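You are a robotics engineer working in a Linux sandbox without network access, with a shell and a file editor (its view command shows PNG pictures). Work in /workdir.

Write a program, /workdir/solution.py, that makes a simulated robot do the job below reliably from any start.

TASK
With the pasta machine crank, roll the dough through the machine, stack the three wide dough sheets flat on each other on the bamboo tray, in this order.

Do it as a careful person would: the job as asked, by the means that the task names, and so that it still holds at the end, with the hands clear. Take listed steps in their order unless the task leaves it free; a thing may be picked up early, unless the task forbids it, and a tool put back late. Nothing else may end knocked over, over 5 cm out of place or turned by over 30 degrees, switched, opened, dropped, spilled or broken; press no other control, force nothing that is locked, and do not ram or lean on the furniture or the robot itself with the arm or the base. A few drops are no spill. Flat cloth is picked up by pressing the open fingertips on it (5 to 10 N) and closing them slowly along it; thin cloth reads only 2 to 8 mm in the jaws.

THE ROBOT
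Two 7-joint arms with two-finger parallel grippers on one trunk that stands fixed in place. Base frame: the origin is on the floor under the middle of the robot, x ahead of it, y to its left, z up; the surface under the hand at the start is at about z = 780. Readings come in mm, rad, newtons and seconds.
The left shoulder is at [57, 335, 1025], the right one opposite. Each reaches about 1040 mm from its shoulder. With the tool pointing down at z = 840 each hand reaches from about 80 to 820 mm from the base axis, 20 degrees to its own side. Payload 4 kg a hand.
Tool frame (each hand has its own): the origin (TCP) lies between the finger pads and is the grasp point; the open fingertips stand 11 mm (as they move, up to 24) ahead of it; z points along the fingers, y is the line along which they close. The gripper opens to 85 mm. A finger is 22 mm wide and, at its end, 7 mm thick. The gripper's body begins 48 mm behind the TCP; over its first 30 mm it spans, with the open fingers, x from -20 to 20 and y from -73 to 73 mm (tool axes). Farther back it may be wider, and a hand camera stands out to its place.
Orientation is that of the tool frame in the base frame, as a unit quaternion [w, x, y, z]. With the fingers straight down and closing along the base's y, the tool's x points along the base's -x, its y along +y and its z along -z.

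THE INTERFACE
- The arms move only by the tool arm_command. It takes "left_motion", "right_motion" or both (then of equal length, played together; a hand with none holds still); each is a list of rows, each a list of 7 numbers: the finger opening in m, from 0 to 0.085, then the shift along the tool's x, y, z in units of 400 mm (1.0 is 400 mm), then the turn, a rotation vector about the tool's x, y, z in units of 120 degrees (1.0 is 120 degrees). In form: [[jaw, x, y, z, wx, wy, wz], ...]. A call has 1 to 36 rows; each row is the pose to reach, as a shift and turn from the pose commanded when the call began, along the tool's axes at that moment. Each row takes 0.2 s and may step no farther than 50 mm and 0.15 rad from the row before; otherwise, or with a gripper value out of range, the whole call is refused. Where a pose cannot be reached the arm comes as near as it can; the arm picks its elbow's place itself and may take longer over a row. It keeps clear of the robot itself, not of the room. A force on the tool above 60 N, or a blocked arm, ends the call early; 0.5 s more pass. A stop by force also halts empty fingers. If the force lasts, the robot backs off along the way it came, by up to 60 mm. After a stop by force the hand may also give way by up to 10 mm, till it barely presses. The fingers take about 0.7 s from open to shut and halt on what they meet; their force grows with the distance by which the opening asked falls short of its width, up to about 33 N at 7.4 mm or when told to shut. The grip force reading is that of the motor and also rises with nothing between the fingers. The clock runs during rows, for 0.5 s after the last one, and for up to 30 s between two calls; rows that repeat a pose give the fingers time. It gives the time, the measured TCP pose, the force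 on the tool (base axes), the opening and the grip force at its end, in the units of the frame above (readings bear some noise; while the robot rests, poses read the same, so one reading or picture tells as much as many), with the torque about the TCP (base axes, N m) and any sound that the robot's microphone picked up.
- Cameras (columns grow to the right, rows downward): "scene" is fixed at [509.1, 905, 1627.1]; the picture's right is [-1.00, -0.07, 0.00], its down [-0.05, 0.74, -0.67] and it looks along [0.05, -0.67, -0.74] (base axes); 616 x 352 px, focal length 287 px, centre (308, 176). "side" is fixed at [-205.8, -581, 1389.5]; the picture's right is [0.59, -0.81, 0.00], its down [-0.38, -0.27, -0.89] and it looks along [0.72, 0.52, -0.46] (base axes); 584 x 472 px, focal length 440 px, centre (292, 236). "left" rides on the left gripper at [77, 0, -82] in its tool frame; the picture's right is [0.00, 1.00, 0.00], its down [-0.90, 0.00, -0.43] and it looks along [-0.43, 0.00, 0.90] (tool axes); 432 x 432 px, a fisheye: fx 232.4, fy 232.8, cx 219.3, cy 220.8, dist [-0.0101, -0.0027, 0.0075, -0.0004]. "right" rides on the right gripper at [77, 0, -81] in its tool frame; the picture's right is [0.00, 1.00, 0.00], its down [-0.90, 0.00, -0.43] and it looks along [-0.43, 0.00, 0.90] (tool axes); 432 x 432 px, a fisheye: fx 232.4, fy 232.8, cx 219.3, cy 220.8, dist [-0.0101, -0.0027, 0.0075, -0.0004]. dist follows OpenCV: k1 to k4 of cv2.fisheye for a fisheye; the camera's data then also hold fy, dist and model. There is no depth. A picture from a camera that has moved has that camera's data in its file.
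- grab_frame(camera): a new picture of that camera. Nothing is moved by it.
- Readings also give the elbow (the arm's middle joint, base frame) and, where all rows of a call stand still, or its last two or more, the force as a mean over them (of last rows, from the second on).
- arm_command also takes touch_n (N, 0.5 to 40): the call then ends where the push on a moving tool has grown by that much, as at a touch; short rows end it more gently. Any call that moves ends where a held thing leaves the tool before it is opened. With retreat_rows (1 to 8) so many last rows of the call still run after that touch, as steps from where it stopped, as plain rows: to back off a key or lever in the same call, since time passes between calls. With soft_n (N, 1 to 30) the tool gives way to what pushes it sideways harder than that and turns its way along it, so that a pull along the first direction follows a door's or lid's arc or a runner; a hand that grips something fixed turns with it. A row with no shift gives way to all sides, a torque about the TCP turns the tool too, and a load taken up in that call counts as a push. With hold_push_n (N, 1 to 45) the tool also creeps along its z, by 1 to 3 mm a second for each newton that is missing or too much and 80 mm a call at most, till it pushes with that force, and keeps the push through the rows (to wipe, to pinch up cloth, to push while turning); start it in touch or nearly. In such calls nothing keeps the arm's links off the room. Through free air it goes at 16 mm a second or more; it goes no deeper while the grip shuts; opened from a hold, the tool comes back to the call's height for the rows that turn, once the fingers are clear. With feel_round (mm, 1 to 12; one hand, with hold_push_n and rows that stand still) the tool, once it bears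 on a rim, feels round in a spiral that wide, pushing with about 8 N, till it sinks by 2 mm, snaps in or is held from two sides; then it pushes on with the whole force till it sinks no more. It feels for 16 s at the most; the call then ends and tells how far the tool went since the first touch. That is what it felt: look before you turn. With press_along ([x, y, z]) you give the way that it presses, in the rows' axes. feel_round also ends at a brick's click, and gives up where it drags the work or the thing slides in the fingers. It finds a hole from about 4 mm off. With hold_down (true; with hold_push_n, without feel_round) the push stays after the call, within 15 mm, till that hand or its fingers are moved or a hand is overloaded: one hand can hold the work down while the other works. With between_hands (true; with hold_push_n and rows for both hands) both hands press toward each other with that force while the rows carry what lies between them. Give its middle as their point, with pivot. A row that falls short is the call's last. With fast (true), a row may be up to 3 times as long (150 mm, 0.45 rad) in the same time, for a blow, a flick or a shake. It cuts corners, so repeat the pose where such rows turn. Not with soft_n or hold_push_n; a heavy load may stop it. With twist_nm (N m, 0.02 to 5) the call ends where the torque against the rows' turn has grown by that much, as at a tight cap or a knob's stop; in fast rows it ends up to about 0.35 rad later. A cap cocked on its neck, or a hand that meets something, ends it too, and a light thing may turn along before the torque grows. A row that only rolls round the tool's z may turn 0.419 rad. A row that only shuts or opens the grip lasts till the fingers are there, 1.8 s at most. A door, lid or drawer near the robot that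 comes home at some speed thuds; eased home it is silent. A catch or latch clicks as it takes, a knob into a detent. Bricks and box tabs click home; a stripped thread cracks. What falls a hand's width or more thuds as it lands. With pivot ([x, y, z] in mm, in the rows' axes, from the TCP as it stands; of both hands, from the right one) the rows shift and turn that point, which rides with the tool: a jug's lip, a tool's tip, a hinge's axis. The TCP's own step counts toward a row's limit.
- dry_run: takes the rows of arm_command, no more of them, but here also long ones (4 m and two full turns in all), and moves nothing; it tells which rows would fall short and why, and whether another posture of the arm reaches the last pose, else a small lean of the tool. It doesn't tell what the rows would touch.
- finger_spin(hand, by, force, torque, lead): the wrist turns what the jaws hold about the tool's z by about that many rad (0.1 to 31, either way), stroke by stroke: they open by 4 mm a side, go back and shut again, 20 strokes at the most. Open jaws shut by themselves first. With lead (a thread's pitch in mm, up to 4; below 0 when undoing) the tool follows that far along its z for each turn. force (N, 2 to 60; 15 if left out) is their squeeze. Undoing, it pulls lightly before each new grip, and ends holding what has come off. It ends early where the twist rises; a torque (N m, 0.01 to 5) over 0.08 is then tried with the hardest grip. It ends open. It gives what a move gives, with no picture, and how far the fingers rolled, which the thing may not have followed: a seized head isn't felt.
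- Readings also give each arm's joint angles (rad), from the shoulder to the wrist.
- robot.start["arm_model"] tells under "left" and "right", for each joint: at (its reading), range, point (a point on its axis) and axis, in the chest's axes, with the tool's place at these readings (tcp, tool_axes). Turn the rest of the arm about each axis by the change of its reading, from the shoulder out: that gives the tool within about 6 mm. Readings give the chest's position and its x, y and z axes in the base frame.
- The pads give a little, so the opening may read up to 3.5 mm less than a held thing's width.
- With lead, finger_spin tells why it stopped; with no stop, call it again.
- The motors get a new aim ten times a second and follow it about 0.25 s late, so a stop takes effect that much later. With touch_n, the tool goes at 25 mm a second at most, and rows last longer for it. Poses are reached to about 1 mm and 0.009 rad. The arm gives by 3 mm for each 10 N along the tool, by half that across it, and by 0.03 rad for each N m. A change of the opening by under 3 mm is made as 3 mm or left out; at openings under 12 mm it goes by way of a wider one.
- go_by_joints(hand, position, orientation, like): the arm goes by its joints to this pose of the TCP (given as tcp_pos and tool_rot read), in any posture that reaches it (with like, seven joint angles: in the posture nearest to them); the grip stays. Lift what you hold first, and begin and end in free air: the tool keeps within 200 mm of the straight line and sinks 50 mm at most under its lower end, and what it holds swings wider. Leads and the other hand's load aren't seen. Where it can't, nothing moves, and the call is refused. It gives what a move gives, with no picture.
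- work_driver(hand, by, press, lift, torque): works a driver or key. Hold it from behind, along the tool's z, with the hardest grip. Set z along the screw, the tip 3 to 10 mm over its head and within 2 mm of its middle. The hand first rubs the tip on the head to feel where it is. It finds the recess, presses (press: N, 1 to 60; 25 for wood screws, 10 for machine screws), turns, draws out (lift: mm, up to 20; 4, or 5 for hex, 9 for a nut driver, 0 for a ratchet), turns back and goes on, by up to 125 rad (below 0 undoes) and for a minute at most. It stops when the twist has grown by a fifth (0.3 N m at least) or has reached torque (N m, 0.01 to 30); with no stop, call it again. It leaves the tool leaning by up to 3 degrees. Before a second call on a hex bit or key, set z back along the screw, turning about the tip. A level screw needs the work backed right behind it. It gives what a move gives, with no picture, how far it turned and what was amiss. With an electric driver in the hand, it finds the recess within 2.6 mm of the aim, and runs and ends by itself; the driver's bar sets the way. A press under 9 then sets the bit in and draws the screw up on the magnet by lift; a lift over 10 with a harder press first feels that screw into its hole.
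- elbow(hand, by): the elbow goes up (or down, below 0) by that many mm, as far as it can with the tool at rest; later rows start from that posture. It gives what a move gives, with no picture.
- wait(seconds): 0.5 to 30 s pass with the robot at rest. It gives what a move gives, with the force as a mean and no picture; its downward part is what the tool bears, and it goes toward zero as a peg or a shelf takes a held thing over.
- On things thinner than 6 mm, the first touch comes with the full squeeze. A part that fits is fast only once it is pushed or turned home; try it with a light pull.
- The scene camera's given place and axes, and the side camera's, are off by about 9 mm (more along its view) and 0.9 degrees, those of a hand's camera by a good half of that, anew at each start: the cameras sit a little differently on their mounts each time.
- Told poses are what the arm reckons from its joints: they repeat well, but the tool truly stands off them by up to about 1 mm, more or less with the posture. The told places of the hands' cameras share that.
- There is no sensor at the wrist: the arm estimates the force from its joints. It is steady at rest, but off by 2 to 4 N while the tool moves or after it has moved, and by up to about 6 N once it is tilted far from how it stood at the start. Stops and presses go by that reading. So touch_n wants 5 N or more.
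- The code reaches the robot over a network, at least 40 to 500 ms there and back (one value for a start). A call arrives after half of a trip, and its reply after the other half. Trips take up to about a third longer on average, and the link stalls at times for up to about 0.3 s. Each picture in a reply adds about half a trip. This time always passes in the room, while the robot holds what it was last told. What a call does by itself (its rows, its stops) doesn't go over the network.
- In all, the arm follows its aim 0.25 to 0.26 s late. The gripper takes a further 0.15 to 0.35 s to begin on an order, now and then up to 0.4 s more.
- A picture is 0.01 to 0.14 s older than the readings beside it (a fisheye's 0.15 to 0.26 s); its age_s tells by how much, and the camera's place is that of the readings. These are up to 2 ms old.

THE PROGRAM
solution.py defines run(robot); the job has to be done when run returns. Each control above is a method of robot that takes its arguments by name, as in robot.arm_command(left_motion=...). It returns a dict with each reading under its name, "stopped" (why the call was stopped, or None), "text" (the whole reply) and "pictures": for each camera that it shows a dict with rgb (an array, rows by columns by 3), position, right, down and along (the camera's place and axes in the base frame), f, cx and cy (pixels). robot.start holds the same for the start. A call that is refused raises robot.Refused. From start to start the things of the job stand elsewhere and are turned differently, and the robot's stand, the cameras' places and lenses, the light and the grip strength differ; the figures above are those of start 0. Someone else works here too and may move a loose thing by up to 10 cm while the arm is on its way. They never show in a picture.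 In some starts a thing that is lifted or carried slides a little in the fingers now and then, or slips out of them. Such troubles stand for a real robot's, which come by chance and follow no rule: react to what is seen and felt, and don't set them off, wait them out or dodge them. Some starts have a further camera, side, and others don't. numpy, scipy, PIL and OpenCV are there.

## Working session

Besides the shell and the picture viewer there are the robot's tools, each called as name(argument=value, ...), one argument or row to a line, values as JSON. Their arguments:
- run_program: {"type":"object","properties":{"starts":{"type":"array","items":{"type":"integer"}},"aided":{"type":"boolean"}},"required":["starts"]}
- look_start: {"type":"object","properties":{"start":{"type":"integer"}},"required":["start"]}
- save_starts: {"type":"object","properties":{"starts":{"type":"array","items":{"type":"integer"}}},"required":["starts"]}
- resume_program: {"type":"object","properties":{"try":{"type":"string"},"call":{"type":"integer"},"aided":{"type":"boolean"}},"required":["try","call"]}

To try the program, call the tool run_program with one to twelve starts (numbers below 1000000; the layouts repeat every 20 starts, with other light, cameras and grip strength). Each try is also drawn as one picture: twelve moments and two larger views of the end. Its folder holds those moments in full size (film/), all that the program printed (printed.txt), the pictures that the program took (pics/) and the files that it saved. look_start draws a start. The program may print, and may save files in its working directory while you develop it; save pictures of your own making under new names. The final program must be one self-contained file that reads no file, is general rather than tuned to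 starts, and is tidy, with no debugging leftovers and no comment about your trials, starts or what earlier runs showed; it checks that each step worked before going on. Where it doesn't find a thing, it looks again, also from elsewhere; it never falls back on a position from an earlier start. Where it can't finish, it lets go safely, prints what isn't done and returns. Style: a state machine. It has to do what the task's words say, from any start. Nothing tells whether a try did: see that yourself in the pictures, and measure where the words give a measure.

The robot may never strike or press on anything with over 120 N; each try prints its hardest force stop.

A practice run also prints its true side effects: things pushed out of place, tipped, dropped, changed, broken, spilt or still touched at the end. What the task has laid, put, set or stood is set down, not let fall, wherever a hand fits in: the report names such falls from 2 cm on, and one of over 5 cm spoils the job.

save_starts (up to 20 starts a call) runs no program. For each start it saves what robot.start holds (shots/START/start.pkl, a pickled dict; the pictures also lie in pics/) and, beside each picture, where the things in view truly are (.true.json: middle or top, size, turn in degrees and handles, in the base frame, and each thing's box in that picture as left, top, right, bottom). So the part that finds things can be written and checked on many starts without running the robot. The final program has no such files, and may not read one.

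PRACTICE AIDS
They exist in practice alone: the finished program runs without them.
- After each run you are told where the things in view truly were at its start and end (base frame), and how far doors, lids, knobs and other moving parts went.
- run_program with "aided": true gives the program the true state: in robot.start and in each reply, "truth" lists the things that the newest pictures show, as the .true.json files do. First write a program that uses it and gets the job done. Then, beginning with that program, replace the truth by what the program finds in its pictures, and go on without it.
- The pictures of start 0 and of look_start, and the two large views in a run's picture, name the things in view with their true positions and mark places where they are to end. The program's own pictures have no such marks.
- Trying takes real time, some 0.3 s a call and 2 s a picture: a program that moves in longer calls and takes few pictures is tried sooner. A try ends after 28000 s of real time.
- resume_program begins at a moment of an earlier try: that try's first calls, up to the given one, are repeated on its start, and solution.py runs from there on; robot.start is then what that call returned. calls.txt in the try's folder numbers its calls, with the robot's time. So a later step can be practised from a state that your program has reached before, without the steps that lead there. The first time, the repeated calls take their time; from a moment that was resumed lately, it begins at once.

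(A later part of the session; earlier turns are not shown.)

run_program(
  starts=[101,103,110,121,135,139,145,160,163,169,172,175],
  aided=true,
)

```text
start 101: the program ran to its end; ended at 184 s after 106 calls; force stops 0; side effects: none; picture: runs/053_start101/film.png
truly, at the start (base frame, mm): pasta machine crank middle [503.0, -495.0, 871.0], turned to -0.0 degrees (shut 0.0, open 360.0); flattened dough piece middle [532.0, -547.0, 901.0]; dough sheet middle [804.0, -276.0, 782.0]; dough sheet middle [740.0, -286.0, 782.0]; dough sheet middle [676.0, -285.0, 782.0]; bamboo tray middle [636.0, 440.0, 796.0], turned -83.0 degrees; dough lump middle [616.0, 74.0, 827.0]; floury dough bowl middle [608.0, 58.0, 827.0], turned -90.0 degrees; purple spatula middle [522.0, -296.0, 784.0], turned -151.0 degrees; dough ball middle [797.0, 105.0, 797.0]; dough ball middle [811.0, 57.0, 797.0]
truly, at the end (base frame, mm): pasta machine crank middle [503.0, -495.0, 871.0], turned to -0.0 degrees (shut 0.0, open 360.0); flattened dough piece middle [532.0, -547.0, 901.0]; dough sheet middle [808.0, -274.0, 784.0]; dough sheet middle [736.0, -291.0, 785.0]; dough sheet middle [669.0, -284.0, 783.0]; bamboo tray middle [636.0, 440.0, 796.0], turned -83.0 degrees; dough ball middle [864.0, -93.0, 795.0]; dough ball middle [910.0, -85.0, 795.0]; dough ball middle [862.0, -39.0, 795.0]; dough ball middle [909.0, -37.0, 796.0]; dough ball middle [867.0, 9.0, 797.0]; dough lump middle [616.0, 74.0, 827.0]; floury dough bowl middle [608.0, 58.0, 827.0], turned -90.0 degrees; purple spatula middle [515.0, -298.0, 784.0], turned -153.0 degrees; dough ball middle [911.0, 16.0, 796.0]; dough ball middle [811.0, 57.0, 797.0]
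truly, parts that move: pasta machine crank turns from 0 (shut) to 360 (open) degrees: -0 at the start, -0 to -0 on the way, -0 at the end; thickness dial turns from 0 (shut) to 270 (open) degrees: 45 at the start, 45 to 45 on the way, 45 at the end; plain roller turns from 0 (shut) to 360 (open) degrees: -0 at the start, -0 to -0 on the way, -0 at the end; right wide noodle roller turns from 0 (shut) to 360 (open) degrees: 0 at the start, 0 to 0 on the way, 0 at the end; left fine noodle roller turns from 0 (shut) to 360 (open) degrees: 0 at the start, 0 to 0 on the way, 0 at the end; right fine noodle roller turns from 0 (shut) to 360 (open) degrees: 0 at the start, 0 to 0 on the way, 0 at the end

start 103: the program ran to its end; ended at 180 s after 99 calls; force stops 0; side effects: none; picture: runs/053_start103/film.png
truly, at the start (base frame, mm): pasta machine crank middle [503.0, -445.0, 871.0], turned to -0.0 degrees (shut 0.0, open 360.0); flattened dough piece middle [532.0, -497.0, 901.0]; dough sheet middle [804.0, -226.0, 782.0]; dough sheet middle [740.0, -236.0, 782.0]; dough sheet middle [676.0, -235.0, 782.0]; bamboo tray middle [727.0, 509.0, 796.0], turned -92.0 degrees; purple spatula middle [522.0, -246.0, 784.0], turned -151.0 degrees; dough lump middle [616.0, 124.0, 827.0]; floury dough bowl middle [608.0, 108.0, 827.0], turned -90.0 degrees; plain roller middle [566.0, -498.0, 880.0], turned to -0.0 degrees (shut 0.0, open 360.0); thickness dial middle [668.0, -486.0, 880.0], turned to 45.0 degrees (shut 0.0, open 270.0); left wide noodle roller middle [563.0, -550.0, 887.0], turned to 0.0 degrees (shut 0.0, open 360.0); right wide noodle roller middle [562.0, -567.0, 887.0], turned to 0.0 degrees (shut 0.0, open 360.0); dough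 ball middle [797.0, 155.0, 797.0]; left fine noodle roller middle [561.0, -585.0, 887.0], turned to 0.0 degrees (shut 0.0, open 360.0); dough ball middle [811.0, 107.0, 797.0]
truly, at the end (base frame, mm): pasta machine crank middle [503.0, -445.0, 871.0], turned to -0.0 degrees (shut 0.0, open 360.0); flattened dough piece middle [532.0, -497.0, 901.0]; dough sheet middle [806.0, -229.0, 785.0]; dough sheet middle [738.0, -238.0, 785.0]; dough sheet middle [670.0, -237.0, 784.0]; bamboo tray middle [727.0, 509.0, 796.0], turned -92.0 degrees; dough ball middle [864.0, -43.0, 795.0]; dough ball middle [910.0, -35.0, 795.0]; dough ball middle [862.0, 11.0, 795.0]; dough ball middle [909.0, 13.0, 796.0]; dough ball middle [867.0, 59.0, 797.0]; dough lump middle [616.0, 124.0, 827.0]; purple spatula middle [516.0, -249.0, 784.0], turned -153.0 degrees; floury dough bowl middle [608.0, 108.0, 827.0], turned -90.0 degrees; dough ball middle [911.0, 66.0, 796.0]; dough ball middle [811.0, 107.0, 797.0]
truly, parts that move: pasta machine crank turns from 0 (shut) to 360 (open) degrees: -0 at the start, -0 to -0 on the way, -0 at the end; plain roller turns from 0 (shut) to 360 (open) degrees: -0 at the start, -0 to -0 on the way, -0 at the end; thickness dial turns from 0 (shut) to 270 (open) degrees: 45 at the start, 45 to 45 on the way, 45 at the end; left wide noodle roller turns from 0 (shut) to 360 (open) degrees: 0 at the start, 0 to 0 on the way, 0 at the end; right wide noodle roller turns from 0 (shut) to 360 (open) degrees: 0 at the start, 0 to 0 on the way, 0 at the end; left fine noodle roller turns from 0 (shut) to 360 (open) degrees: 0 at the start, 0 to 0 on the way, 0 at the end; right fine noodle roller turns from 0 (shut) to 360 (open) degrees: 0 at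 the start, 0 to 0 on the way, 0 at the end

start 110: the program ran to its end; ended at 179 s after 99 calls; force stops 0; side effects: none; picture: runs/053_start110/film.png
truly, at the start (base frame, mm): pasta machine crank middle [503.0, -445.0, 871.0], turned to -0.0 degrees (shut 0.0, open 360.0); flattened dough piece middle [532.0, -497.0, 901.0]; dough sheet middle [804.0, -226.0, 782.0]; dough sheet middle [740.0, -236.0, 782.0]; dough sheet middle [676.0, -235.0, 782.0]; bamboo tray middle [733.0, 463.0, 796.0], turned -90.0 degrees; dough lump middle [616.0, 124.0, 827.0]; floury dough bowl middle [608.0, 108.0, 827.0], turned -90.0 degrees; purple spatula middle [522.0, -246.0, 784.0], turned -151.0 degrees; plain roller middle [566.0, -498.0, 880.0], turned to -0.0 degrees (shut 0.0, open 360.0); left wide noodle roller middle [563.0, -550.0, 887.0], turned to 0.0 degrees (shut 0.0, open 360.0); thickness dial middle [668.0, -486.0, 880.0], turned to 45.0 degrees (shut 0.0, open 270.0); right wide noodle roller middle [562.0, -567.0, 887.0], turned to 0.0 degrees (shut 0.0, open 360.0); left fine noodle roller middle [561.0, -585.0, 887.0], turned to 0.0 degrees (shut 0.0, open 360.0); right fine noodle roller middle [560.0, -602.0, 887.0], turned to 0.0 degrees (shut 0.0, open 360.0); dough ball middle [797.0, 155.0, 797.0]
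truly, at the end (base frame, mm): pasta machine crank middle [503.0, -445.0, 871.0], turned to -0.0 degrees (shut 0.0, open 360.0); flattened dough piece middle [532.0, -497.0, 901.0]; dough sheet middle [805.0, -226.0, 784.0]; dough sheet middle [735.0, -239.0, 785.0]; dough sheet middle [671.0, -234.0, 783.0]; bamboo tray middle [733.0, 463.0, 796.0], turned -90.0 degrees; dough ball middle [864.0, -43.0, 795.0]; dough ball middle [910.0, -35.0, 795.0]; dough ball middle [862.0, 11.0, 795.0]; dough ball middle [909.0, 13.0, 796.0]; dough lump middle [616.0, 124.0, 827.0]; dough ball middle [867.0, 59.0, 797.0]; floury dough bowl middle [608.0, 108.0, 827.0], turned -90.0 degrees; purple spatula middle [518.0, -248.0, 784.0], turned -153.0 degrees; dough ball middle [911.0, 66.0, 796.0]; dough ball middle [811.0, 107.0, 797.0]
truly, parts that move: pasta machine crank turns from 0 (shut) to 360 (open) degrees: -0 at the start, -0 to -0 on the way, -0 at the end; plain roller turns from 0 (shut) to 360 (open) degrees: -0 at the start, -0 to -0 on the way, -0 at the end; left wide noodle roller turns from 0 (shut) to 360 (open) degrees: 0 at the start, 0 to 0 on the way, 0 at the end; thickness dial turns from 0 (shut) to 270 (open) degrees: 45 at the start, 45 to 45 on the way, 45 at the end; right wide noodle roller turns from 0 (shut) to 360 (open) degrees: 0 at the start, 0 to 0 on the way, 0 at the end; left fine noodle roller turns from 0 (shut) to 360 (open) degrees: 0 at the start, 0 to 0 on the way, 0 at the end; right fine noodle roller turns from 0 (shut) to 360 (open) degrees: 0 at the start, 0 to 0 on the way, 0 at the end

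start 121: the program ran to its end; ended at 160 s after 87 calls; force stops 0; side effects: none; picture: runs/053_start121/film.png
truly, at the start (base frame, mm): pasta machine crank middle [503.0, -495.0, 871.0], turned to -0.0 degrees (shut 0.0, open 360.0); flattened dough piece middle [532.0, -547.0, 901.0]; dough sheet middle [804.0, -276.0, 782.0]; dough sheet middle [740.0, -286.0, 782.0]; dough sheet middle [676.0, -285.0, 782.0]; bamboo tray middle [636.0, 440.0, 796.0], turned -83.0 degrees; dough lump middle [616.0, 74.0, 827.0]; floury dough bowl middle [608.0, 58.0, 827.0], turned -90.0 degrees; purple spatula middle [522.0, -296.0, 784.0], turned -151.0 degrees; plain roller middle [566.0, -548.0, 880.0], turned to -0.0 degrees (shut 0.0, open 360.0); dough ball middle [797.0, 105.0, 797.0]; rested dough strip middle [778.0, 315.0, 791.0], its own corners [[694.0, 323.0, 791.0], [697.0, 295.0, 791.0], [862.0, 308.0, 790.0], [860.0, 337.0, 791.0]], 100% lying open; dough ball middle [811.0, 57.0, 797.0]; thickness dial middle [668.0, -536.0, 880.0], turned to 45.0 degrees (shut 0.0, open 270.0); left wide noodle roller middle [563.0, -600.0, 887.0], turned to 0.0 degrees (shut 0.0, open 360.0); rested dough strip middle [785.0, 354.0, 791.0], its own corners [[709.0, 359.0, 791.0], [713.0, 333.0, 790.0], [860.0, 350.0, 790.0], [857.0, 376.0, 790.0]], 100% lying open
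truly, at the end (base frame, mm): pasta machine crank middle [503.0, -495.0, 871.0], turned to -0.0 degrees (shut 0.0, open 360.0); flattened dough piece middle [532.0, -547.0, 901.0]; dough sheet middle [796.0, -295.0, 786.0]; dough sheet middle [743.0, -293.0, 784.0]; dough sheet middle [668.0, -285.0, 784.0]; bamboo tray middle [636.0, 440.0, 796.0], turned -83.0 degrees; dough ball middle [864.0, -93.0, 795.0]; dough ball middle [910.0, -85.0, 795.0]; dough lump middle [616.0, 74.0, 827.0]; floury dough bowl middle [608.0, 58.0, 827.0], turned -90.0 degrees; dough ball middle [862.0, -39.0, 795.0]; dough ball middle [909.0, -37.0, 796.0]; purple spatula middle [510.0, -300.0, 784.0], turned -155.0 degrees; thickness dial middle [668.0, -536.0, 880.0], turned to 45.0 degrees (shut 0.0, open 270.0); dough ball middle [867.0, 9.0, 797.0]; margarine lid middle [865.0, -563.0, 866.0], turned -65.0 degrees
truly, parts that move: pasta machine crank turns from 0 (shut) to 360 (open) degrees: -0 at the start, -0 to -0 on the way, -0 at the end; plain roller turns from 0 (shut) to 360 (open) degrees: -0 at the start, -0 to -0 on the way, -0 at the end; thickness dial turns from 0 (shut) to 270 (open) degrees: 45 at the start, 45 to 45 on the way, 45 at the end; left wide noodle roller turns from 0 (shut) to 360 (open) degrees: 0 at the start, 0 to 0 on the way, 0 at the end; right wide noodle roller turns from 0 (shut) to 360 (open) degrees: 0 at the start, 0 to 0 on the way, 0 at the end; left fine noodle roller turns from 0 (shut) to 360 (open) degrees: 0 at the start, 0 to 0 on the way, 0 at the end

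start 135: the program ran to its end; ended at 170 s after 83 calls; force stops 0; side effects: none; picture: runs/053_start135/film.png
truly, at the start (base frame, mm): pasta machine crank middle [503.0, -495.0, 871.0], turned to -0.0 degrees (shut 0.0, open 360.0); flattened dough piece middle [532.0, -547.0, 901.0]; dough sheet middle [804.0, -276.0, 782.0]; dough sheet middle [740.0, -285.0, 782.0]; dough sheet middle [676.0, -285.0, 782.0]; bamboo tray middle [723.0, 479.0, 796.0], turned -90.0 degrees; dough lump middle [616.0, 74.0, 827.0]; floury dough bowl middle [608.0, 58.0, 827.0], turned -90.0 degrees; purple spatula middle [522.0, -296.0, 784.0], turned -151.0 degrees; plain roller middle [566.0, -548.0, 880.0], turned to -0.0 degrees (shut 0.0, open 360.0)
truly, at the end (base frame, mm): pasta machine crank middle [503.0, -495.0, 871.0], turned to -0.0 degrees (shut 0.0, open 360.0); flattened dough piece middle [532.0, -547.0, 901.0]; dough sheet middle [807.0, -271.0, 783.0]; dough sheet middle [745.0, -298.0, 786.0]; dough sheet middle [670.0, -286.0, 784.0]; bamboo tray middle [723.0, 479.0, 796.0], turned -90.0 degrees; dough ball middle [864.0, -93.0, 795.0]; purple spatula middle [516.0, -298.0, 784.0], turned -154.0 degrees; dough ball middle [910.0, -85.0, 795.0]; dough ball middle [862.0, -39.0, 795.0]; thickness dial middle [668.0, -536.0, 880.0], turned to 45.0 degrees (shut 0.0, open 270.0); dough ball middle [909.0, -37.0, 796.0]; dough ball middle [867.0, 9.0, 797.0]; baking powder tub middle [750.0, -585.0, 835.0], turned 100.0 degrees; dough lump middle [616.0, 74.0, 827.0]; baking powder lid middle [750.0, -585.0, 884.0], turned 100.0 degrees
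truly, parts that move: pasta machine crank turns from 0 (shut) to 360 (open) degrees: -0 at the start, -0 to -0 on the way, -0 at the end; plain roller turns from 0 (shut) to 360 (open) degrees: -0 at the start, -0 to -0 on the way, -0 at the end; thickness dial turns from 0 (shut) to 270 (open) degrees: 45 at the start, 45 to 45 on the way, 45 at the end; right wide noodle roller turns from 0 (shut) to 360 (open) degrees: 0 at the start, 0 to 0 on the way, 0 at the end; left fine noodle roller turns from 0 (shut) to 360 (open) degrees: 0 at the start, 0 to 0 on the way, 0 at the end; right fine noodle roller turns from 0 (shut) to 360 (open) degrees: 0 at the start, 0 to 0 on the way, 0 at the end

start 139: the program ran to its end; ended at 174 s after 97 calls; force stops 0; side effects: none; picture: runs/053_start139/film.png
truly, at the start (base frame, mm): pasta machine crank middle [503.0, -495.0, 871.0], turned to -0.0 degrees (shut 0.0, open 360.0); flattened dough piece middle [532.0, -547.0, 901.0]; dough sheet middle [804.0, -276.0, 782.0]; dough sheet middle [740.0, -286.0, 782.0]; dough sheet middle [676.0, -285.0, 782.0]; bamboo tray middle [712.0, 433.0, 796.0], turned -86.0 degrees; purple spatula middle [522.0, -296.0, 784.0], turned -151.0 degrees; plain roller middle [566.0, -548.0, 880.0], turned to -0.0 degrees (shut 0.0, open 360.0); dough lump middle [616.0, 74.0, 827.0]; floury dough bowl middle [608.0, 58.0, 827.0], turned -90.0 degrees; left wide noodle roller middle [563.0, -600.0, 887.0], turned to 0.0 degrees (shut 0.0, open 360.0); thickness dial middle [668.0, -536.0, 880.0], turned to 45.0 degrees (shut 0.0, open 270.0); right wide noodle roller middle [562.0, -617.0, 887.0], turned to 0.0 degrees (shut 0.0, open 360.0); left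 fine noodle roller middle [561.0, -635.0, 887.0], turned to 0.0 degrees (shut 0.0, open 360.0); right fine noodle roller middle [560.0, -652.0, 887.0], turned to 0.0 degrees (shut 0.0, open 360.0)
truly, at the end (base frame, mm): pasta machine crank middle [503.0, -495.0, 871.0], turned to -0.0 degrees (shut 0.0, open 360.0); flattened dough piece middle [532.0, -547.0, 901.0]; dough sheet middle [805.0, -276.0, 785.0]; dough sheet middle [735.0, -289.0, 785.0]; dough sheet middle [667.0, -287.0, 784.0]; bamboo tray middle [712.0, 433.0, 796.0], turned -86.0 degrees; dough ball middle [864.0, -93.0, 795.0]; dough ball middle [910.0, -85.0, 795.0]; dough ball middle [862.0, -39.0, 795.0]; dough ball middle [909.0, -37.0, 796.0]; dough ball middle [867.0, 9.0, 797.0]; purple spatula middle [516.0, -298.0, 784.0], turned -155.0 degrees; dough ball middle [911.0, 16.0, 796.0]; dough ball middle [811.0, 57.0, 797.0]; dough ball middle [859.0, 54.0, 795.0]; thickness dial middle [668.0, -536.0, 880.0], turned to 45.0 degrees (shut 0.0, open 270.0)
truly, parts that move: pasta machine crank turns from 0 (shut) to 360 (open) degrees: -0 at the start, -0 to -0 on the way, -0 at the end; plain roller turns from 0 (shut) to 360 (open) degrees: -0 at the start, -0 to -0 on the way, -0 at the end; left wide noodle roller turns from 0 (shut) to 360 (open) degrees: 0 at the start, 0 to 0 on the way, 0 at the end; thickness dial turns from 0 (shut) to 270 (open) degrees: 45 at the start, 45 to 45 on the way, 45 at the end; right wide noodle roller turns from 0 (shut) to 360 (open) degrees: 0 at the start, 0 to 0 on the way, 0 at the end; left fine noodle roller turns from 0 (shut) to 360 (open) degrees: 0 at the start, 0 to 0 on the way, 0 at the end; right fine noodle roller turns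 from 0 (shut) to 360 (open) degrees: 0 at the start, 0 to 0 on the way, 0 at the end

start 145: the program ran to its end; ended at 180 s after 80 calls; force stops 0; side effects: none; picture: runs/053_start145/film.png
truly, at the start (base frame, mm): pasta machine crank middle [503.0, -595.0, 871.0], turned to -0.0 degrees (shut 0.0, open 360.0); flattened dough piece middle [532.0, -647.0, 901.0]; dough sheet middle [804.0, -376.0, 782.0]; dough sheet middle [740.0, -385.0, 782.0]; dough sheet middle [676.0, -385.0, 782.0]; bamboo tray middle [678.0, 338.0, 796.0], turned -87.0 degrees; purple spatula middle [522.0, -396.0, 784.0], turned -151.0 degrees; dough lump middle [616.0, -26.0, 827.0]; floury dough bowl middle [608.0, -42.0, 827.0], turned -90.0 degrees; plain roller middle [566.0, -648.0, 880.0], turned to -0.0 degrees (shut 0.0, open 360.0); thickness dial middle [668.0, -636.0, 880.0], turned to 45.0 degrees (shut 0.0, open 270.0); left wide noodle roller middle [563.0, -699.0, 887.0], turned to 0.0 degrees (shut 0.0, open 360.0); right wide noodle roller middle [562.0, -716.0, 887.0], turned to 0.0 degrees (shut 0.0, open 360.0); left fine noodle roller middle [561.0, -735.0, 887.0], turned to 0.0 degrees (shut 0.0, open 360.0); right fine noodle roller middle [560.0, -752.0, 887.0], turned to 0.0 degrees (shut 0.0, open 360.0)
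truly, at the end (base frame, mm): pasta machine crank middle [503.0, -595.0, 871.0], turned to -0.0 degrees (shut 0.0, open 360.0); flattened dough piece middle [532.0, -647.0, 901.0]; dough sheet middle [807.0, -378.0, 785.0]; dough sheet middle [736.0, -387.0, 786.0]; dough sheet middle [669.0, -384.0, 784.0]; bamboo tray middle [678.0, 338.0, 796.0], turned -87.0 degrees; dough ball middle [864.0, -193.0, 795.0]; dough ball middle [910.0, -185.0, 795.0]; dough ball middle [862.0, -139.0, 795.0]; dough ball middle [909.0, -137.0, 796.0]; dough ball middle [867.0, -91.0, 797.0]; dough ball middle [911.0, -84.0, 796.0]; purple spatula middle [515.0, -399.0, 784.0], turned -154.0 degrees; pepper packet middle [813.0, -626.0, 820.0]; dough ball middle [811.0, -43.0, 797.0]; dough ball middle [859.0, -45.0, 795.0]
truly, parts that move: pasta machine crank turns from 0 (shut) to 360 (open) degrees: -0 at the start, -0 to -0 on the way, -0 at the end; plain roller turns from 0 (shut) to 360 (open) degrees: -0 at the start, -0 to -0 on the way, -0 at the end; thickness dial turns from 0 (shut) to 270 (open) degrees: 45 at the start, 45 to 45 on the way, 45 at the end; left wide noodle roller turns from 0 (shut) to 360 (open) degrees: 0 at the start, 0 to 0 on the way, 0 at the end; right wide noodle roller turns from 0 (shut) to 360 (open) degrees: 0 at the start, 0 to 0 on the way, 0 at the end; left fine noodle roller turns from 0 (shut) to 360 (open) degrees: 0 at the start, 0 to 0 on the way, 0 at the end; right fine noodle roller turns from 0 (shut) to 360 (open) degrees: 0 at the start, 0 to 0 on the way, 0 at the end

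start 160: the program ran to its end; ended at 199 s after 105 calls; force stops 0; side effects: dough sheet is still touched; picture: runs/053_start160/film.png
truly, at the start (base frame, mm): pasta machine crank middle [503.0, -495.0, 871.0], turned to -0.0 degrees (shut 0.0, open 360.0); flattened dough piece middle [532.0, -547.0, 901.0]; dough sheet middle [804.0, -276.0, 782.0]; dough sheet middle [740.0, -286.0, 782.0]; dough sheet middle [676.0, -285.0, 782.0]; bamboo tray middle [718.0, 457.0, 796.0], turned -88.0 degrees; purple spatula middle [522.0, -296.0, 784.0], turned -151.0 degrees; dough lump middle [616.0, 74.0, 827.0]; floury dough bowl middle [608.0, 58.0, 827.0], turned -90.0 degrees; plain roller middle [566.0, -548.0, 880.0], turned to -0.0 degrees (shut 0.0, open 360.0); thickness dial middle [668.0, -536.0, 880.0], turned to 45.0 degrees (shut 0.0, open 270.0); left wide noodle roller middle [563.0, -600.0, 887.0], turned to 0.0 degrees (shut 0.0, open 360.0); right wide noodle roller middle [562.0, -617.0, 887.0], turned to 0.0 degrees (shut 0.0, open 360.0); left fine noodle roller middle [561.0, -635.0, 887.0], turned to 0.0 degrees (shut 0.0, open 360.0); right fine noodle roller middle [560.0, -652.0, 887.0], turned to 0.0 degrees (shut 0.0, open 360.0)
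truly, at the end (base frame, mm): pasta machine crank middle [503.0, -495.0, 871.0], turned to -0.0 degrees (shut 0.0, open 360.0); flattened dough piece middle [532.0, -547.0, 901.0]; dough sheet middle [806.0, -249.0, 804.0]; dough sheet middle [737.0, -287.0, 784.0]; dough sheet middle [668.0, -287.0, 784.0]; bamboo tray middle [718.0, 457.0, 796.0], turned -88.0 degrees; dough ball middle [864.0, -93.0, 795.0]; dough ball middle [910.0, -85.0, 795.0]; dough ball middle [862.0, -39.0, 795.0]; dough ball middle [909.0, -37.0, 796.0]; dough ball middle [867.0, 9.0, 797.0]; dough ball middle [911.0, 16.0, 796.0]; purple spatula middle [513.0, -300.0, 784.0], turned -153.0 degrees; dough ball middle [811.0, 57.0, 797.0]; dough ball middle [859.0, 54.0, 795.0]; dough lump middle [616.0, 74.0, 827.0]
truly, parts that move: pasta machine crank turns from 0 (shut) to 360 (open) degrees: -0 at the start, -0 to -0 on the way, -0 at the end; plain roller turns from 0 (shut) to 360 (open) degrees: -0 at the start, -0 to -0 on the way, -0 at the end; thickness dial turns from 0 (shut) to 270 (open) degrees: 45 at the start, 45 to 45 on the way, 45 at the end; left wide noodle roller turns from 0 (shut) to 360 (open) degrees: 0 at the start, 0 to 0 on the way, 0 at the end; right wide noodle roller turns from 0 (shut) to 360 (open) degrees: 0 at the start, 0 to 0 on the way, 0 at the end; left fine noodle roller turns from 0 (shut) to 360 (open) degrees: 0 at the start, 0 to 0 on the way, 0 at the end; right fine noodle roller turns from 0 (shut) to 360 (open) degrees: 0 at the start, 0 to 0 on the way, 0 at the end

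start 163: the program ran to its end; ended at 184 s after 80 calls; force stops 0; side effects: dough sheet is still touched; picture: runs/053_start163/film.png
truly, at the start (base frame, mm): pasta machine crank middle [503.0, -445.0, 871.0], turned to -0.0 degrees (shut 0.0, open 360.0); flattened dough piece middle [532.0, -497.0, 901.0]; dough sheet middle [804.0, -226.0, 782.0]; dough sheet middle [740.0, -236.0, 782.0]; dough sheet middle [676.0, -235.0, 782.0]; bamboo tray middle [727.0, 509.0, 796.0], turned -92.0 degrees; floury dough bowl middle [608.0, 108.0, 827.0], turned -90.0 degrees; dough lump middle [616.0, 124.0, 827.0]; purple spatula middle [522.0, -246.0, 784.0], turned -151.0 degrees; plain roller middle [566.0, -498.0, 880.0], turned to -0.0 degrees (shut 0.0, open 360.0); thickness dial middle [668.0, -486.0, 880.0], turned to 45.0 degrees (shut 0.0, open 270.0); right wide noodle roller middle [562.0, -567.0, 887.0], turned to 0.0 degrees (shut 0.0, open 360.0); left fine noodle roller middle [561.0, -585.0, 887.0], turned to 0.0 degrees (shut 0.0, open 360.0); right fine noodle roller middle [560.0, -602.0, 887.0], turned to 0.0 degrees (shut 0.0, open 360.0); baking powder lid middle [750.0, -535.0, 884.0], turned 100.0 degrees; dough ball middle [797.0, 155.0, 797.0]
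truly, at the end (base frame, mm): pasta machine crank middle [503.0, -445.0, 871.0], turned to -0.0 degrees (shut 0.0, open 360.0); flattened dough piece middle [532.0, -497.0, 901.0]; dough sheet middle [797.0, -258.0, 785.0]; dough sheet middle [758.0, -260.0, 792.0]; dough sheet middle [672.0, -234.0, 783.0]; bamboo tray middle [727.0, 509.0, 796.0], turned -92.0 degrees; dough ball middle [864.0, -43.0, 795.0]; dough ball middle [910.0, -35.0, 795.0]; dough ball middle [862.0, 11.0, 795.0]; purple spatula middle [512.0, -250.0, 784.0], turned -154.0 degrees; dough ball middle [909.0, 13.0, 796.0]; thickness dial middle [668.0, -486.0, 880.0], turned to 45.0 degrees (shut 0.0, open 270.0); floury dough bowl middle [608.0, 108.0, 827.0], turned -90.0 degrees; dough lump middle [616.0, 124.0, 827.0]; dough ball middle [867.0, 59.0, 797.0]; margarine lid middle [865.0, -513.0, 866.0], turned -65.0 degrees
truly, parts that move: pasta machine crank turns from 0 (shut) to 360 (open) degrees: -0 at the start, -0 to -0 on the way, -0 at the end; plain roller turns from 0 (shut) to 360 (open) degrees: -0 at the start, -0 to -0 on the way, -0 at the end; thickness dial turns from 0 (shut) to 270 (open) degrees: 45 at the start, 45 to 45 on the way, 45 at the end; right wide noodle roller turns from 0 (shut) to 360 (open) degrees: 0 at the start, 0 to 0 on the way, 0 at the end; left fine noodle roller turns from 0 (shut) to 360 (open) degrees: 0 at the start, 0 to 0 on the way, 0 at the end; right fine noodle roller turns from 0 (shut) to 360 (open) degrees: 0 at the start, 0 to 0 on the way, 0 at the end

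start 169: the program ran to its end; ended at 193 s after 99 calls; force stops 0; side effects: none; picture: runs/053_start169/film.png
truly, at the start (base frame, mm): pasta machine crank middle [503.0, -395.0, 871.0], turned to -0.0 degrees (shut 0.0, open 360.0); flattened dough piece middle [532.0, -447.0, 901.0]; dough sheet middle [804.0, -176.0, 782.0]; dough sheet middle [740.0, -185.0, 782.0]; dough sheet middle [676.0, -185.0, 782.0]; bamboo tray middle [672.0, 536.0, 796.0], turned -86.0 degrees; dough lump middle [616.0, 174.0, 827.0]; floury dough bowl middle [608.0, 158.0, 827.0], turned -90.0 degrees; purple spatula middle [522.0, -196.0, 784.0], turned -151.0 degrees; dough ball middle [797.0, 205.0, 797.0]; plain roller middle [566.0, -448.0, 880.0], turned to -0.0 degrees (shut 0.0, open 360.0); dough ball middle [811.0, 157.0, 797.0]; left wide noodle roller middle [563.0, -499.0, 887.0], turned to 0.0 degrees (shut 0.0, open 360.0); dough ball middle [853.0, 211.0, 796.0]; thickness dial middle [668.0, -436.0, 880.0], turned to 45.0 degrees (shut 0.0, open 270.0); right wide noodle roller middle [562.0, -516.0, 887.0], turned to 0.0 degrees (shut 0.0, open 360.0)
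truly, at the end (base frame, mm): pasta machine crank middle [503.0, -395.0, 871.0], turned to -0.0 degrees (shut 0.0, open 360.0); flattened dough piece middle [532.0, -447.0, 901.0]; dough sheet middle [803.0, -174.0, 786.0]; dough sheet middle [740.0, -184.0, 784.0]; dough sheet middle [671.0, -184.0, 783.0]; bamboo tray middle [672.0, 536.0, 796.0], turned -86.0 degrees; dough ball middle [864.0, 7.0, 795.0]; dough ball middle [910.0, 15.0, 795.0]; dough ball middle [862.0, 61.0, 795.0]; dough lump middle [616.0, 174.0, 827.0]; floury dough bowl middle [608.0, 158.0, 827.0], turned -90.0 degrees; dough ball middle [909.0, 63.0, 796.0]; purple spatula middle [520.0, -197.0, 784.0], turned -153.0 degrees; dough ball middle [867.0, 109.0, 797.0]; dough ball middle [911.0, 116.0, 796.0]; thickness dial middle [668.0, -436.0, 880.0], turned to 45.0 degrees (shut 0.0, open 270.0)
truly, parts that move: pasta machine crank turns from 0 (shut) to 360 (open) degrees: -0 at the start, -0 to -0 on the way, -0 at the end; plain roller turns from 0 (shut) to 360 (open) degrees: -0 at the start, -0 to -0 on the way, -0 at the end; left wide noodle roller turns from 0 (shut) to 360 (open) degrees: 0 at the start, 0 to 0 on the way, 0 at the end; thickness dial turns from 0 (shut) to 270 (open) degrees: 45 at the start, 45 to 45 on the way, 45 at the end; right wide noodle roller turns from 0 (shut) to 360 (open) degrees: 0 at the start, 0 to 0 on the way, 0 at the end; left fine noodle roller turns from 0 (shut) to 360 (open) degrees: 0 at the start, 0 to 0 on the way, 0 at the end; right fine noodle roller turns from 0 (shut) to 360 (open) degrees: 0 at the start, 0 to 0 on the way, 0 at the end

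start 172: the program ran to its end; ended at 185 s after 100 calls; force stops 0; side effects: dough sheet is still touched; picture: runs/053_start172/film.png
truly, at the start (base frame, mm): pasta machine crank middle [503.0, -495.0, 871.0], turned to -0.0 degrees (shut 0.0, open 360.0); flattened dough piece middle [532.0, -547.0, 901.0]; dough sheet middle [804.0, -276.0, 782.0]; dough sheet middle [740.0, -286.0, 782.0]; dough sheet middle [676.0, -285.0, 782.0]; bamboo tray middle [695.0, 449.0, 796.0], turned -97.0 degrees; purple spatula middle [522.0, -296.0, 784.0], turned -151.0 degrees; dough lump middle [616.0, 74.0, 827.0]; floury dough bowl middle [608.0, 58.0, 827.0], turned -90.0 degrees; plain roller middle [566.0, -548.0, 880.0], turned to -0.0 degrees (shut 0.0, open 360.0)
truly, at the end (base frame, mm): pasta machine crank middle [503.0, -495.0, 871.0], turned to -0.0 degrees (shut 0.0, open 360.0); flattened dough piece middle [532.0, -547.0, 901.0]; dough sheet middle [802.0, -292.0, 813.0]; dough sheet middle [734.0, -296.0, 785.0]; dough sheet middle [668.0, -286.0, 784.0]; bamboo tray middle [695.0, 449.0, 796.0], turned -97.0 degrees; dough ball middle [864.0, -93.0, 795.0]; dough ball middle [910.0, -85.0, 795.0]; dough ball middle [862.0, -39.0, 795.0]; dough ball middle [909.0, -37.0, 796.0]; dough ball middle [867.0, 9.0, 797.0]; dough ball middle [911.0, 16.0, 796.0]; purple spatula middle [518.0, -298.0, 784.0], turned -152.0 degrees; dough ball middle [811.0, 57.0, 797.0]; dough ball middle [859.0, 54.0, 795.0]; dough ball middle [906.0, 64.0, 797.0]
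truly, parts that move: pasta machine crank turns from 0 (shut) to 360 (open) degrees: -0 at the start, -0 to -0 on the way, -0 at the end; plain roller turns from 0 (shut) to 360 (open) degrees: -0 at the start, -0 to -0 on the way, -0 at the end; thickness dial turns from 0 (shut) to 270 (open) degrees: 45 at the start, 45 to 45 on the way, 45 at the end; right wide noodle roller turns from 0 (shut) to 360 (open) degrees: 0 at the start, 0 to 0 on the way, 0 at the end; left fine noodle roller turns from 0 (shut) to 360 (open) degrees: 0 at the start, 0 to 0 on the way, 0 at the end; right fine noodle roller turns from 0 (shut) to 360 (open) degrees: 0 at the start, 0 to 0 on the way, 0 at the end

start 175: the program ran to its end; ended at 170 s after 88 calls; force stops 0; side effects: none; picture: runs/053_start175/film.png
truly, at the start (base frame, mm): pasta machine crank middle [503.0, -495.0, 871.0], turned to -0.0 degrees (shut 0.0, open 360.0); flattened dough piece middle [532.0, -547.0, 901.0]; dough sheet middle [804.0, -276.0, 782.0]; dough sheet middle [740.0, -286.0, 782.0]; dough sheet middle [676.0, -285.0, 782.0]; bamboo tray middle [723.0, 479.0, 796.0], turned -90.0 degrees; purple spatula middle [522.0, -296.0, 784.0], turned -151.0 degrees; dough lump middle [616.0, 74.0, 827.0]; floury dough bowl middle [608.0, 58.0, 827.0], turned -90.0 degrees; plain roller middle [566.0, -548.0, 880.0], turned to -0.0 degrees (shut 0.0, open 360.0)
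truly, at the end (base frame, mm): pasta machine crank middle [503.0, -495.0, 871.0], turned to -0.0 degrees (shut 0.0, open 360.0); flattened dough piece middle [532.0, -547.0, 901.0]; dough sheet middle [805.0, -275.0, 785.0]; dough sheet middle [735.0, -290.0, 785.0]; dough sheet middle [668.0, -286.0, 784.0]; bamboo tray middle [723.0, 479.0, 796.0], turned -90.0 degrees; dough ball middle [864.0, -93.0, 795.0]; dough ball middle [910.0, -85.0, 795.0]; dough ball middle [862.0, -39.0, 795.0]; dough ball middle [909.0, -37.0, 796.0]; dough ball middle [867.0, 9.0, 797.0]; purple spatula middle [518.0, -298.0, 784.0], turned -153.0 degrees; dough ball middle [911.0, 16.0, 796.0]; dough ball middle [811.0, 57.0, 797.0]; dough ball middle [859.0, 54.0, 795.0]; thickness dial middle [668.0, -536.0, 880.0], turned to 45.0 degrees (shut 0.0, open 270.0)
truly, parts that move: pasta machine crank turns from 0 (shut) to 360 (open) degrees: -0 at the start, -0 to -0 on the way, -0 at the end; plain roller turns from 0 (shut) to 360 (open) degrees: -0 at the start, -0 to -0 on the way, -0 at the end; thickness dial turns from 0 (shut) to 270 (open) degrees: 45 at the start, 45 to 45 on the way, 45 at the end; left wide noodle roller turns from 0 (shut) to 360 (open) degrees: 0 at the start, 0 to 0 on the way, 0 at the end; right wide noodle roller turns from 0 (shut) to 360 (open) degrees: 0 at the start, 0 to 0 on the way, 0 at the end; left fine noodle roller turns from 0 (shut) to 360 (open) degrees: 0 at the start, 0 to 0 on the way, 0 at the end; right fine noodle roller turns from 0 (shut) to 360 (open) degrees: 0 at the start, 0 to 0 on the way, 0 at the end
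```

```bash
cd /workdir && cp dev/main.py solution.py; for r in runs/053_*; do tr -s ' \n' < $r/printed.txt | grep -v '^ *$' | sed "s/^\(V. ..\)/\1 ${r#*start}/"; done | sort | cut -c1-220
```

```text
V0 h0 103 2.2 F2 h1.6 F4 8.0/1.1 F4 [5.8]6.1/2.0:1.3 [5.0]4.8/2.9:1.2 | 4.5/1.6 d-3.1 4.5/1.8 
V0 h0 145 2.1 F4 h1.4 F5 6.5/2.1 F3 [5.8]3.5/4.4:1.6 | 3.2/3.0 d-4.3 3.2/2.5 
V0 h0 160 2.4 F3 h1.4 F7 7.7/1.2 F4 [5.8]5.1/1.9:1.2 | 4.8/0.8 d-4.7 4.8/0.7 
V0 h0 172 2.0 F0 h1.2 F6 6.0/1.0 F2 [5.8]4.8/0.6:2.3 [5.0]3.6/2.9:1.2 | 3.2/2.5 d-3.3 3.2/2.3 
V0 h1 110 2.9 F1 h1.9 F6 8.3/0.0 F4 [5.8]5.7/0.8:1.4 [5.0]5.2/1.1:1.8 [4.3]4.7/1.5:1.3 | 4.4/0.6 d-5.8 4.4/0.8 
V0 h1 169 2.0 F2 h0.9 F7 6.5/1.7 F3 [5.8]5.3/2.4:1.3 [5.0]5.3/1.9:2.0 [4.3]4.9/1.8:1.9 | 4.9/1.3 d-4.5 4.9/0.9 
V0 h1 175 1.0 F0 h-0.1 F7 7.5/1.8 F2 [5.8]5.4/2.2:1.3 [5.0]4.4/3.8:1.3 | 4.1/2.1 d-6.1 3.7/2.0 
V0 h2 135 2.1 F3 h1.6 F5 6.4/0.1 F4 [5.8]3.5/3.7:1.9 | 3.2/2.8 d-4.6 3.2/3.1 
V0 t0 101 2.3 F1 h1.0 F6 8.0/1.4 F2 [5.8]6.4/1.9:1.2 [5.0]5.8/2.4:1.1 [4.3]4.5/1.1:2.0 [3.7]4.5/2.0:1.4 | 3.8/1.0 d-3.6 3.8/1.0 
V0 t0 121 2.8 F1 h1.9 F7 5.2/2.0 F4 [5.8]1.7/19.5:1.5 | 2.3/4.6 d-4.1 2.3/4.0 
V0 t0 139 2.0 F0 h1.4 F6 8.5/1.7 F4 [5.8]5.5/0.1:1.8 [5.0]5.2/1.0:1.2 [4.3]4.8/1.9:1.2 | 4.4/1.3 d-4.3 4.4/1.5 
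V0 t0 163 3.6 F1 h2.7 F7 5.7/2.2 F5 [5.8]4.1/2.4:1.6 | 3.5/1.8 d-4.2 3.5/1.6 
V0 t1 103 1.7 F2 h1.1 F5 8.0/1.3 F5 [5.8]1.9/14.2:1.9 | 2.9/2.8 d-4.7 2.9/3.1 
V0 t1 145 1.7 F2 h1.5 F6 5.7/2.1 F4 [5.8]4.3/4.5:1.6 | 3.5/2.2 d-4.5 3.5/2.3 
V0 t1 160 2.3 F2 h1.4 F6 7.7/1.6 F3 [5.8]5.6/1.5:1.2 [5.0]4.8/0.2:2.1 [4.3]4.5/2.2:1.2 | 4.5/0.7 d-4.5 4.5/1.5 
V0 t1 172 1.9 F2 h1.2 F6 6.0/2.0 F3 [5.8]2.0/14.9:1.9 [5.0]5.2/0.0:1.2 [4.3]2.0/14.9:1.7 [3.7]2.0/4.3:1.2 | 2.9/1.3 d-5.8 2.9/1.2 
V0 t2 110 1.7 F2 h2.3 F5 7.3/1.4 F4 [5.8]6.0/0.2:2.1 [5.0]4.4/0.9:1.2 [4.3]4.7/0.8:1.2 [3.7]3.9/2.2:1.2 | 3.6/1.6 d-4.9 3.6/1.8 
V0 t2 169 1.7 F2 h1.0 F5 7.6/1.1 F1 [5.8]5.7/1.1:1.9 [5.0]5.3/0.7:1.9 [4.3]4.2/0.5:2.1 [3.7]3.4/1.6:1.9 | 3.4/1.3 d-4.8 3.4/1.3 
V0 t2 175 0.0 F1 h-0.2 F4 6.8/0.6 F1 [5.8]6.1/1.1:1.9 [5.0]4.4/1.9:1.3 | 4.1/1.4 d-5.5 4.1/0.7 
V1 h0 101 1.6 F1 h1.0 F5 4.5/3.8 F5 [7]6.4/0.2:1.2 [6.2]5.8/0.0:2.2 [5.5]5.8/0.4:1.2 [4.5]4.5/0.8:1.3 | 4.5/0.8 d-5.3 4.5/0.6 
V1 h0 121 2.7 F1 h1.5 F6 5.2/4.4 F6 [7]2.9/11.7:1.7 | 3.2/4.1 d-4.9 2.9/4.4 
V1 h0 139 2.1 F-1 h1.3 F6 8.1/1.7 F6 [7]7.0/1.0:1.7 [6.2]2.2/9.0:2.0 | 3.0/3.5 d-5.1 3.0/3.1 
V1 h0 163 3.7 F-0 h2.5 F7 6.5/2.0 F7 [7]4.9/3.1:1.6 | 4.3/0.9 d-6.5 4.3/0.8 
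V1 h1 103 1.8 F1 h1.1 F5 7.7/0.9 F5 [7]6.4/0.1:1.9 [6.2]5.6/1.1:1.9 [5.5]4.8/0.0:1.9 [4.5]4.5/1.8:1.2 | 4.0/1.1 d-4.4 4.0/1.0 
V1 h1 145 2.0 F2 h1.4 F7 4.3/4.8 F5 [7]4.9/2.8:1.5 | 4.3/1.9 d-3.8 4.3/1.4 
V1 h1 160 2.3 F1 h1.3 F6 8.0/0.1 F6 [7]7.2/0.4:1.7 [6.2]6.4/0.5:5.7 [5.5]5.6/1.6:1.2 [4.5]4.5/0.7:2.1 | 4.5/0.2 d-6.6 4.5/0.4 
V1 h1 172 1.5 F0 h1.1 F5 5.6/2.2 F5 [7]4.0/3.4:1.2 | 3.6/2.0 d-4.9 3.6/1.1 
V1 h2 110 2.2 F2 h1.9 F6 7.5/0.8 F6 [7]7.3/1.3:1.7 [6.2]5.2/0.0:2.5 [5.5]5.2/0.9:1.7 [4.5]4.7/1.2:1.2 | 4.7/0.8 d-6.4 4.7/0.9 
V1 h2 169 1.1 F2 h1.0 F7 6.5/1.7 F7 [7]7.2/0.9:1.9 [6.2]5.3/1.9:1.4 [5.5]4.9/2.5:1.4 | 4.6/0.9 d-5.0 4.6/1.1 
V1 h2 175 -0.2 F-1 h-0.4 F5 8.2/0.9 F4 [7]6.5/1.3:1.3 [6.2]5.4/0.1:2.2 [5.5]5.1/1.1:1.5 [4.5]4.8/1.0:1.3 | 4.8/0.9 d-6.3 4.8/1.1 
V1 t0 135 2.6 F2 h1.9 F4 4.5/2.8 F6 [7]7.2/0.1:1.4 [6.2]6.4/0.3:1.9 [5.5]3.2/2.3:1.4 | 2.9/2.2 d-3.7 2.9/2.2 
V1 t1 101 1.7 F2 h1.0 F5 4.8/3.3 F5 [7]6.7/1.5:1.1 [6.2]4.8/0.1:1.6 [5.5]1.9/12.4:2.1 [4.5]3.8/1.2:1.4 | 3.5/0.7 d-5.5 3.5/0.9 
V1 t1 121 2.9 F2 h2.0 F6 6.4/1.5 F6 [7]6.7/0.5:1.2 [6.2]4.1/2.4:1.2 | 4.1/1.9 d-5.7 4.1/1.2 
V1 t1 139 1.9 F1 h1.6 F6 8.9/1.3 F6 [7]5.9/0.9:1.1 [6.2]6.3/1.0:1.1 [5.5]5.2/1.9:0.9 | 4.8/0.9 d-5.1 4.8/1.5 
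V1 t1 163 3.8 F0 h3.1 F5 6.5/2.5 F5 [7]5.9/0.4:2.1 [6.2]4.3/2.4:1.6 | 4.1/1.8 d-3.9 4.1/1.4 
V1 t2 103 1.5 F1 h1.3 F5 6.7/1.5 F5 [7]7.2/0.3:1.3 [6.2]5.1/0.1:2.1 [5.5]5.6/0.0:1.7 [4.5]4.0/0.3:1.9 | 4.0/0.5 d-4.2 4.0/0.4 
V1 t2 145 1.3 F-1 h0.9 F7 6.5/2.0 F7 [7]7.3/0.0:2.0 [6.2]5.9/0.1:2.5 [5.5]2.7/0.1:2.5 [4.5]4.9/0.1:2.1 << row 5 the held thing left the tool; t>> | 4.9/0.3 d0.0 4.9/0.3 LOST 
V1 t2 160 1.6 F-0 h1.7 F7 7.2/1.3 F6 [7]6.4/1.1:1.2 [6.2]1.3/12.1:2.1 | 2.9/1.8 d-4.7 2.9/2.0 STUCK 
V1 t2 172 1.2 F0 h1.2 F6 6.0/2.9 F6 [7]6.8/0.1:1.7 [6.2]4.0/2.4:1.2 | 4.0/1.2 d-5.6 4.0/1.3 STUCK 
V2 h0 135 2.5 F3 h2.3 F5 6.1/1.7 F4 [6.4]5.6/0.0:2.0 [5.6]5.6/0.2:1.9 [4.8]3.5/0.0:2.0 [4]2.4/5.3:1.2 | 3.2/1.7 d-1.7 3.2/0.6 
V2 h1 101 1.8 F0 h1.0 F4 8.0/1.4 F4 [6.4]6.4/0.0:2.3 [5.6]5.1/1.3:1.1 | 5.1/1.1 d-4.0 5.1/0.8 
V2 h1 121 2.5 F2 h2.0 F3 5.2/3.5 F3 [6.4]3.5/6.0:1.2 | 3.2/3.9 d-2.4 3.2/3.8 
V2 h1 139 2.4 F0 h1.6 F4 8.5/1.2 F5 [6.4]7.0/1.4:1.6 [5.6]5.5/2.4:1.1 [4.8]5.5/0.1:2.0 [4]4.4/0.7:2.0 | 3.7/0.6 d-3.5 3.7/0.6 
V2 h1 163 3.4 F1 h3.1 F5 6.8/1.4 F5 [6.4]4.1/2.1:1.6 | 3.5/1.8 d-3.9 3.5/1.9 
V2 h2 103 1.6 F2 h1.7 F4 7.7/0.9 F4 [6.4]6.7/1.1:1.9 [5.6]6.1/0.2:1.2 [4.8]4.8/0.9:1.7 [4]4.5/1.6:1.3 | 4.5/0.6 d-3.7 4.5/0.9 
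V2 h2 145 1.3 F2 h1.6 F4 6.8/0.9 F4 [6.4]3.5/2.7:1.6 | 3.2/1.0 d-1.7 3.2/1.4 
V2 h2 160 1.6 F1 h1.7 F5 8.0/0.5 F4 [6.4]5.1/0.1:1.7 [5.6]5.6/1.2:1.1 [4.8]5.1/1.2:1.3 [4]1.6/19.4:1.9 | 2.9/0.5 d-2.3 2.9/0.8 
V2 h2 172 1.1 F1 h1.2 F4 5.2/1.5 F4 [6.4]4.4/1.3:1.2 | 4.0/1.4 d-3.9 4.0/1.4 
V2 t0 110 2.7 F2 h2.2 F4 7.3/1.4 F3 [6.4]6.5/1.4:1.2 [5.6]5.2/0.2:1.9 [4.8]4.7/1.0:1.2 [4]3.9/2.1:1.2 | 3.9/1.5 d-2.6 3.9/0.9 
V2 t0 169 1.7 F2 h1.0 F5 8.0/1.1 F4 [6.4]6.1/1.3:1.4 [5.6]4.9/2.5:1.4 | 4.6/1.4 d-3.4 4.6/1.2 
V2 t0 175 1.1 F-0 h0.0 F5 6.8/1.2 F5 [6.4]6.1/1.4:1.1 [5.6]6.1/0.6:1.3 [4.8]4.8/2.2:1.3 | 4.4/1.1 d-3.6 4.4/1.3 
V2 t1 135 2.5 F1 h2.1 F4 4.5/2.1 F4 [6.4]2.4/15.1:1.9 | 2.4/1.6 d-2.4 2.4/1.3 
V2 t2 101 0.8 F2 h1.0 F5 4.8/2.1 F5 [6.4]6.7/0.3:1.2 [5.6]5.8/0.4:1.3 [4.8]4.8/0.1:2.2 [4]3.8/0.4:2.0 | 3.8/0.6 d-4.6 3.8/0.6 
V2 t2 121 2.5 F0 h2.1 F4 5.2/2.7 F4 [6.4]6.4/1.2:1.0 [5.6]3.5/4.6:1.2 | 2.9/3.0 d-1.7 2.9/2.5 
V2 t2 139 1.6 F-0 h1.6 F5 1.5/21.1 F4 [6.4]6.7/0.4:5.5 [5.6]5.5/0.4:1.1 [4.8]5.2/0.7:1.6 [4]4.8/1.4:1.1 | 4.4/0.7 d-3.8 4.4/0.6 
V2 t2 163 4.3 F-0 h3.4 F3 6.8/2.4 F3 [6.4]4.9/5.4:1.6 | 3.5/1.6 d-2.6 3.5/1.2 
V3 h0 110 2.8 F1 h2.0 F5 3.9/3.1 | 3.6/1.8 d-3.8 3.6/1.9 
V3 h0 169 1.6 F2 h1.1 F7 5.3/2.7 [6.2]6.1/1.1:1.9 [5.5]4.9/1.6:1.3 | 4.6/1.3 d-3.9 4.6/0.8 
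V3 h0 175 1.0 F0 h-0.1 F7 3.7/5.3 | 3.1/3.7 d-5.5 3.1/3.5 
V3 h1 135 2.8 F3 h1.9 F7 1.9/19.5 [6.2]4.5/6.5:1.2 | 4.5/5.5 d-4.5 4.5/5.1 STUCK freed 0 
V3 h2 101 1.3 F0 h0.7 F6 6.1/2.5 [6.2]6.4/0.1:2.1 [5.5]5.1/0.8:1.2 [4.5]5.1/1.5:1.0 | 4.8/1.1 d-7.1 4.8/0.8 
V3 h2 121 2.1 F1 h1.8 F5 2.0/17.0 | 2.9/1.5 d-5.6 2.9/1.5 STUCK freed 0 
V3 h2 139 1.8 F1 h1.4 F6 4.4/3.6 | 3.7/1.0 d-5.2 3.7/1.2 
V3 h2 163 3.2 F1 h2.7 F6 5.9/0.1 [6.2]3.5/2.4:2.0 | 3.2/2.3 d-6.0 3.2/2.1 
V3 t0 103 2.0 F1 h1.3 F7 6.1/1.8 [6.2]6.4/1.0:1.3 [5.5]5.1/1.8:1.3 | 5.1/1.1 d-4.8 4.8/0.8 
V3 t0 145 2.2 F2 h1.7 F8 1.9/16.0 | 2.7/3.7 d-3.8 2.7/3.3 
V3 t0 160 2.4 F1 h1.3 F7 4.0/3.6 | 3.5/1.6 d-5.1 3.2/1.2 
V3 t0 172 2.0 F1 h1.1 F7 4.0/3.0 | 3.6/2.4 d-5.0 3.6/2.1 
V3 t1 110 3.0 F2 h2.1 F7 6.0/1.9 [6.2]5.7/1.5:1.2 [5.5]6.0/1.4:1.7 [4.5]4.4/1.2:1.9 | 4.4/0.5 d-5.7 4.4/1.0 
V3 t1 169 1.5 F2 h1.0 F5 6.1/1.8 [6.2]6.5/1.5:1.4 [5.5]5.7/1.6:1.4 [4.5]4.6/2.5:1.1 | 4.2/2.0 d-3.5 4.2/1.8 
V3 t1 175 0.8 F2 h-0.2 F6 5.4/2.6 [6.2]5.1/1.4:1.3 | 5.1/0.4 d-6.8 5.1/0.8 
```

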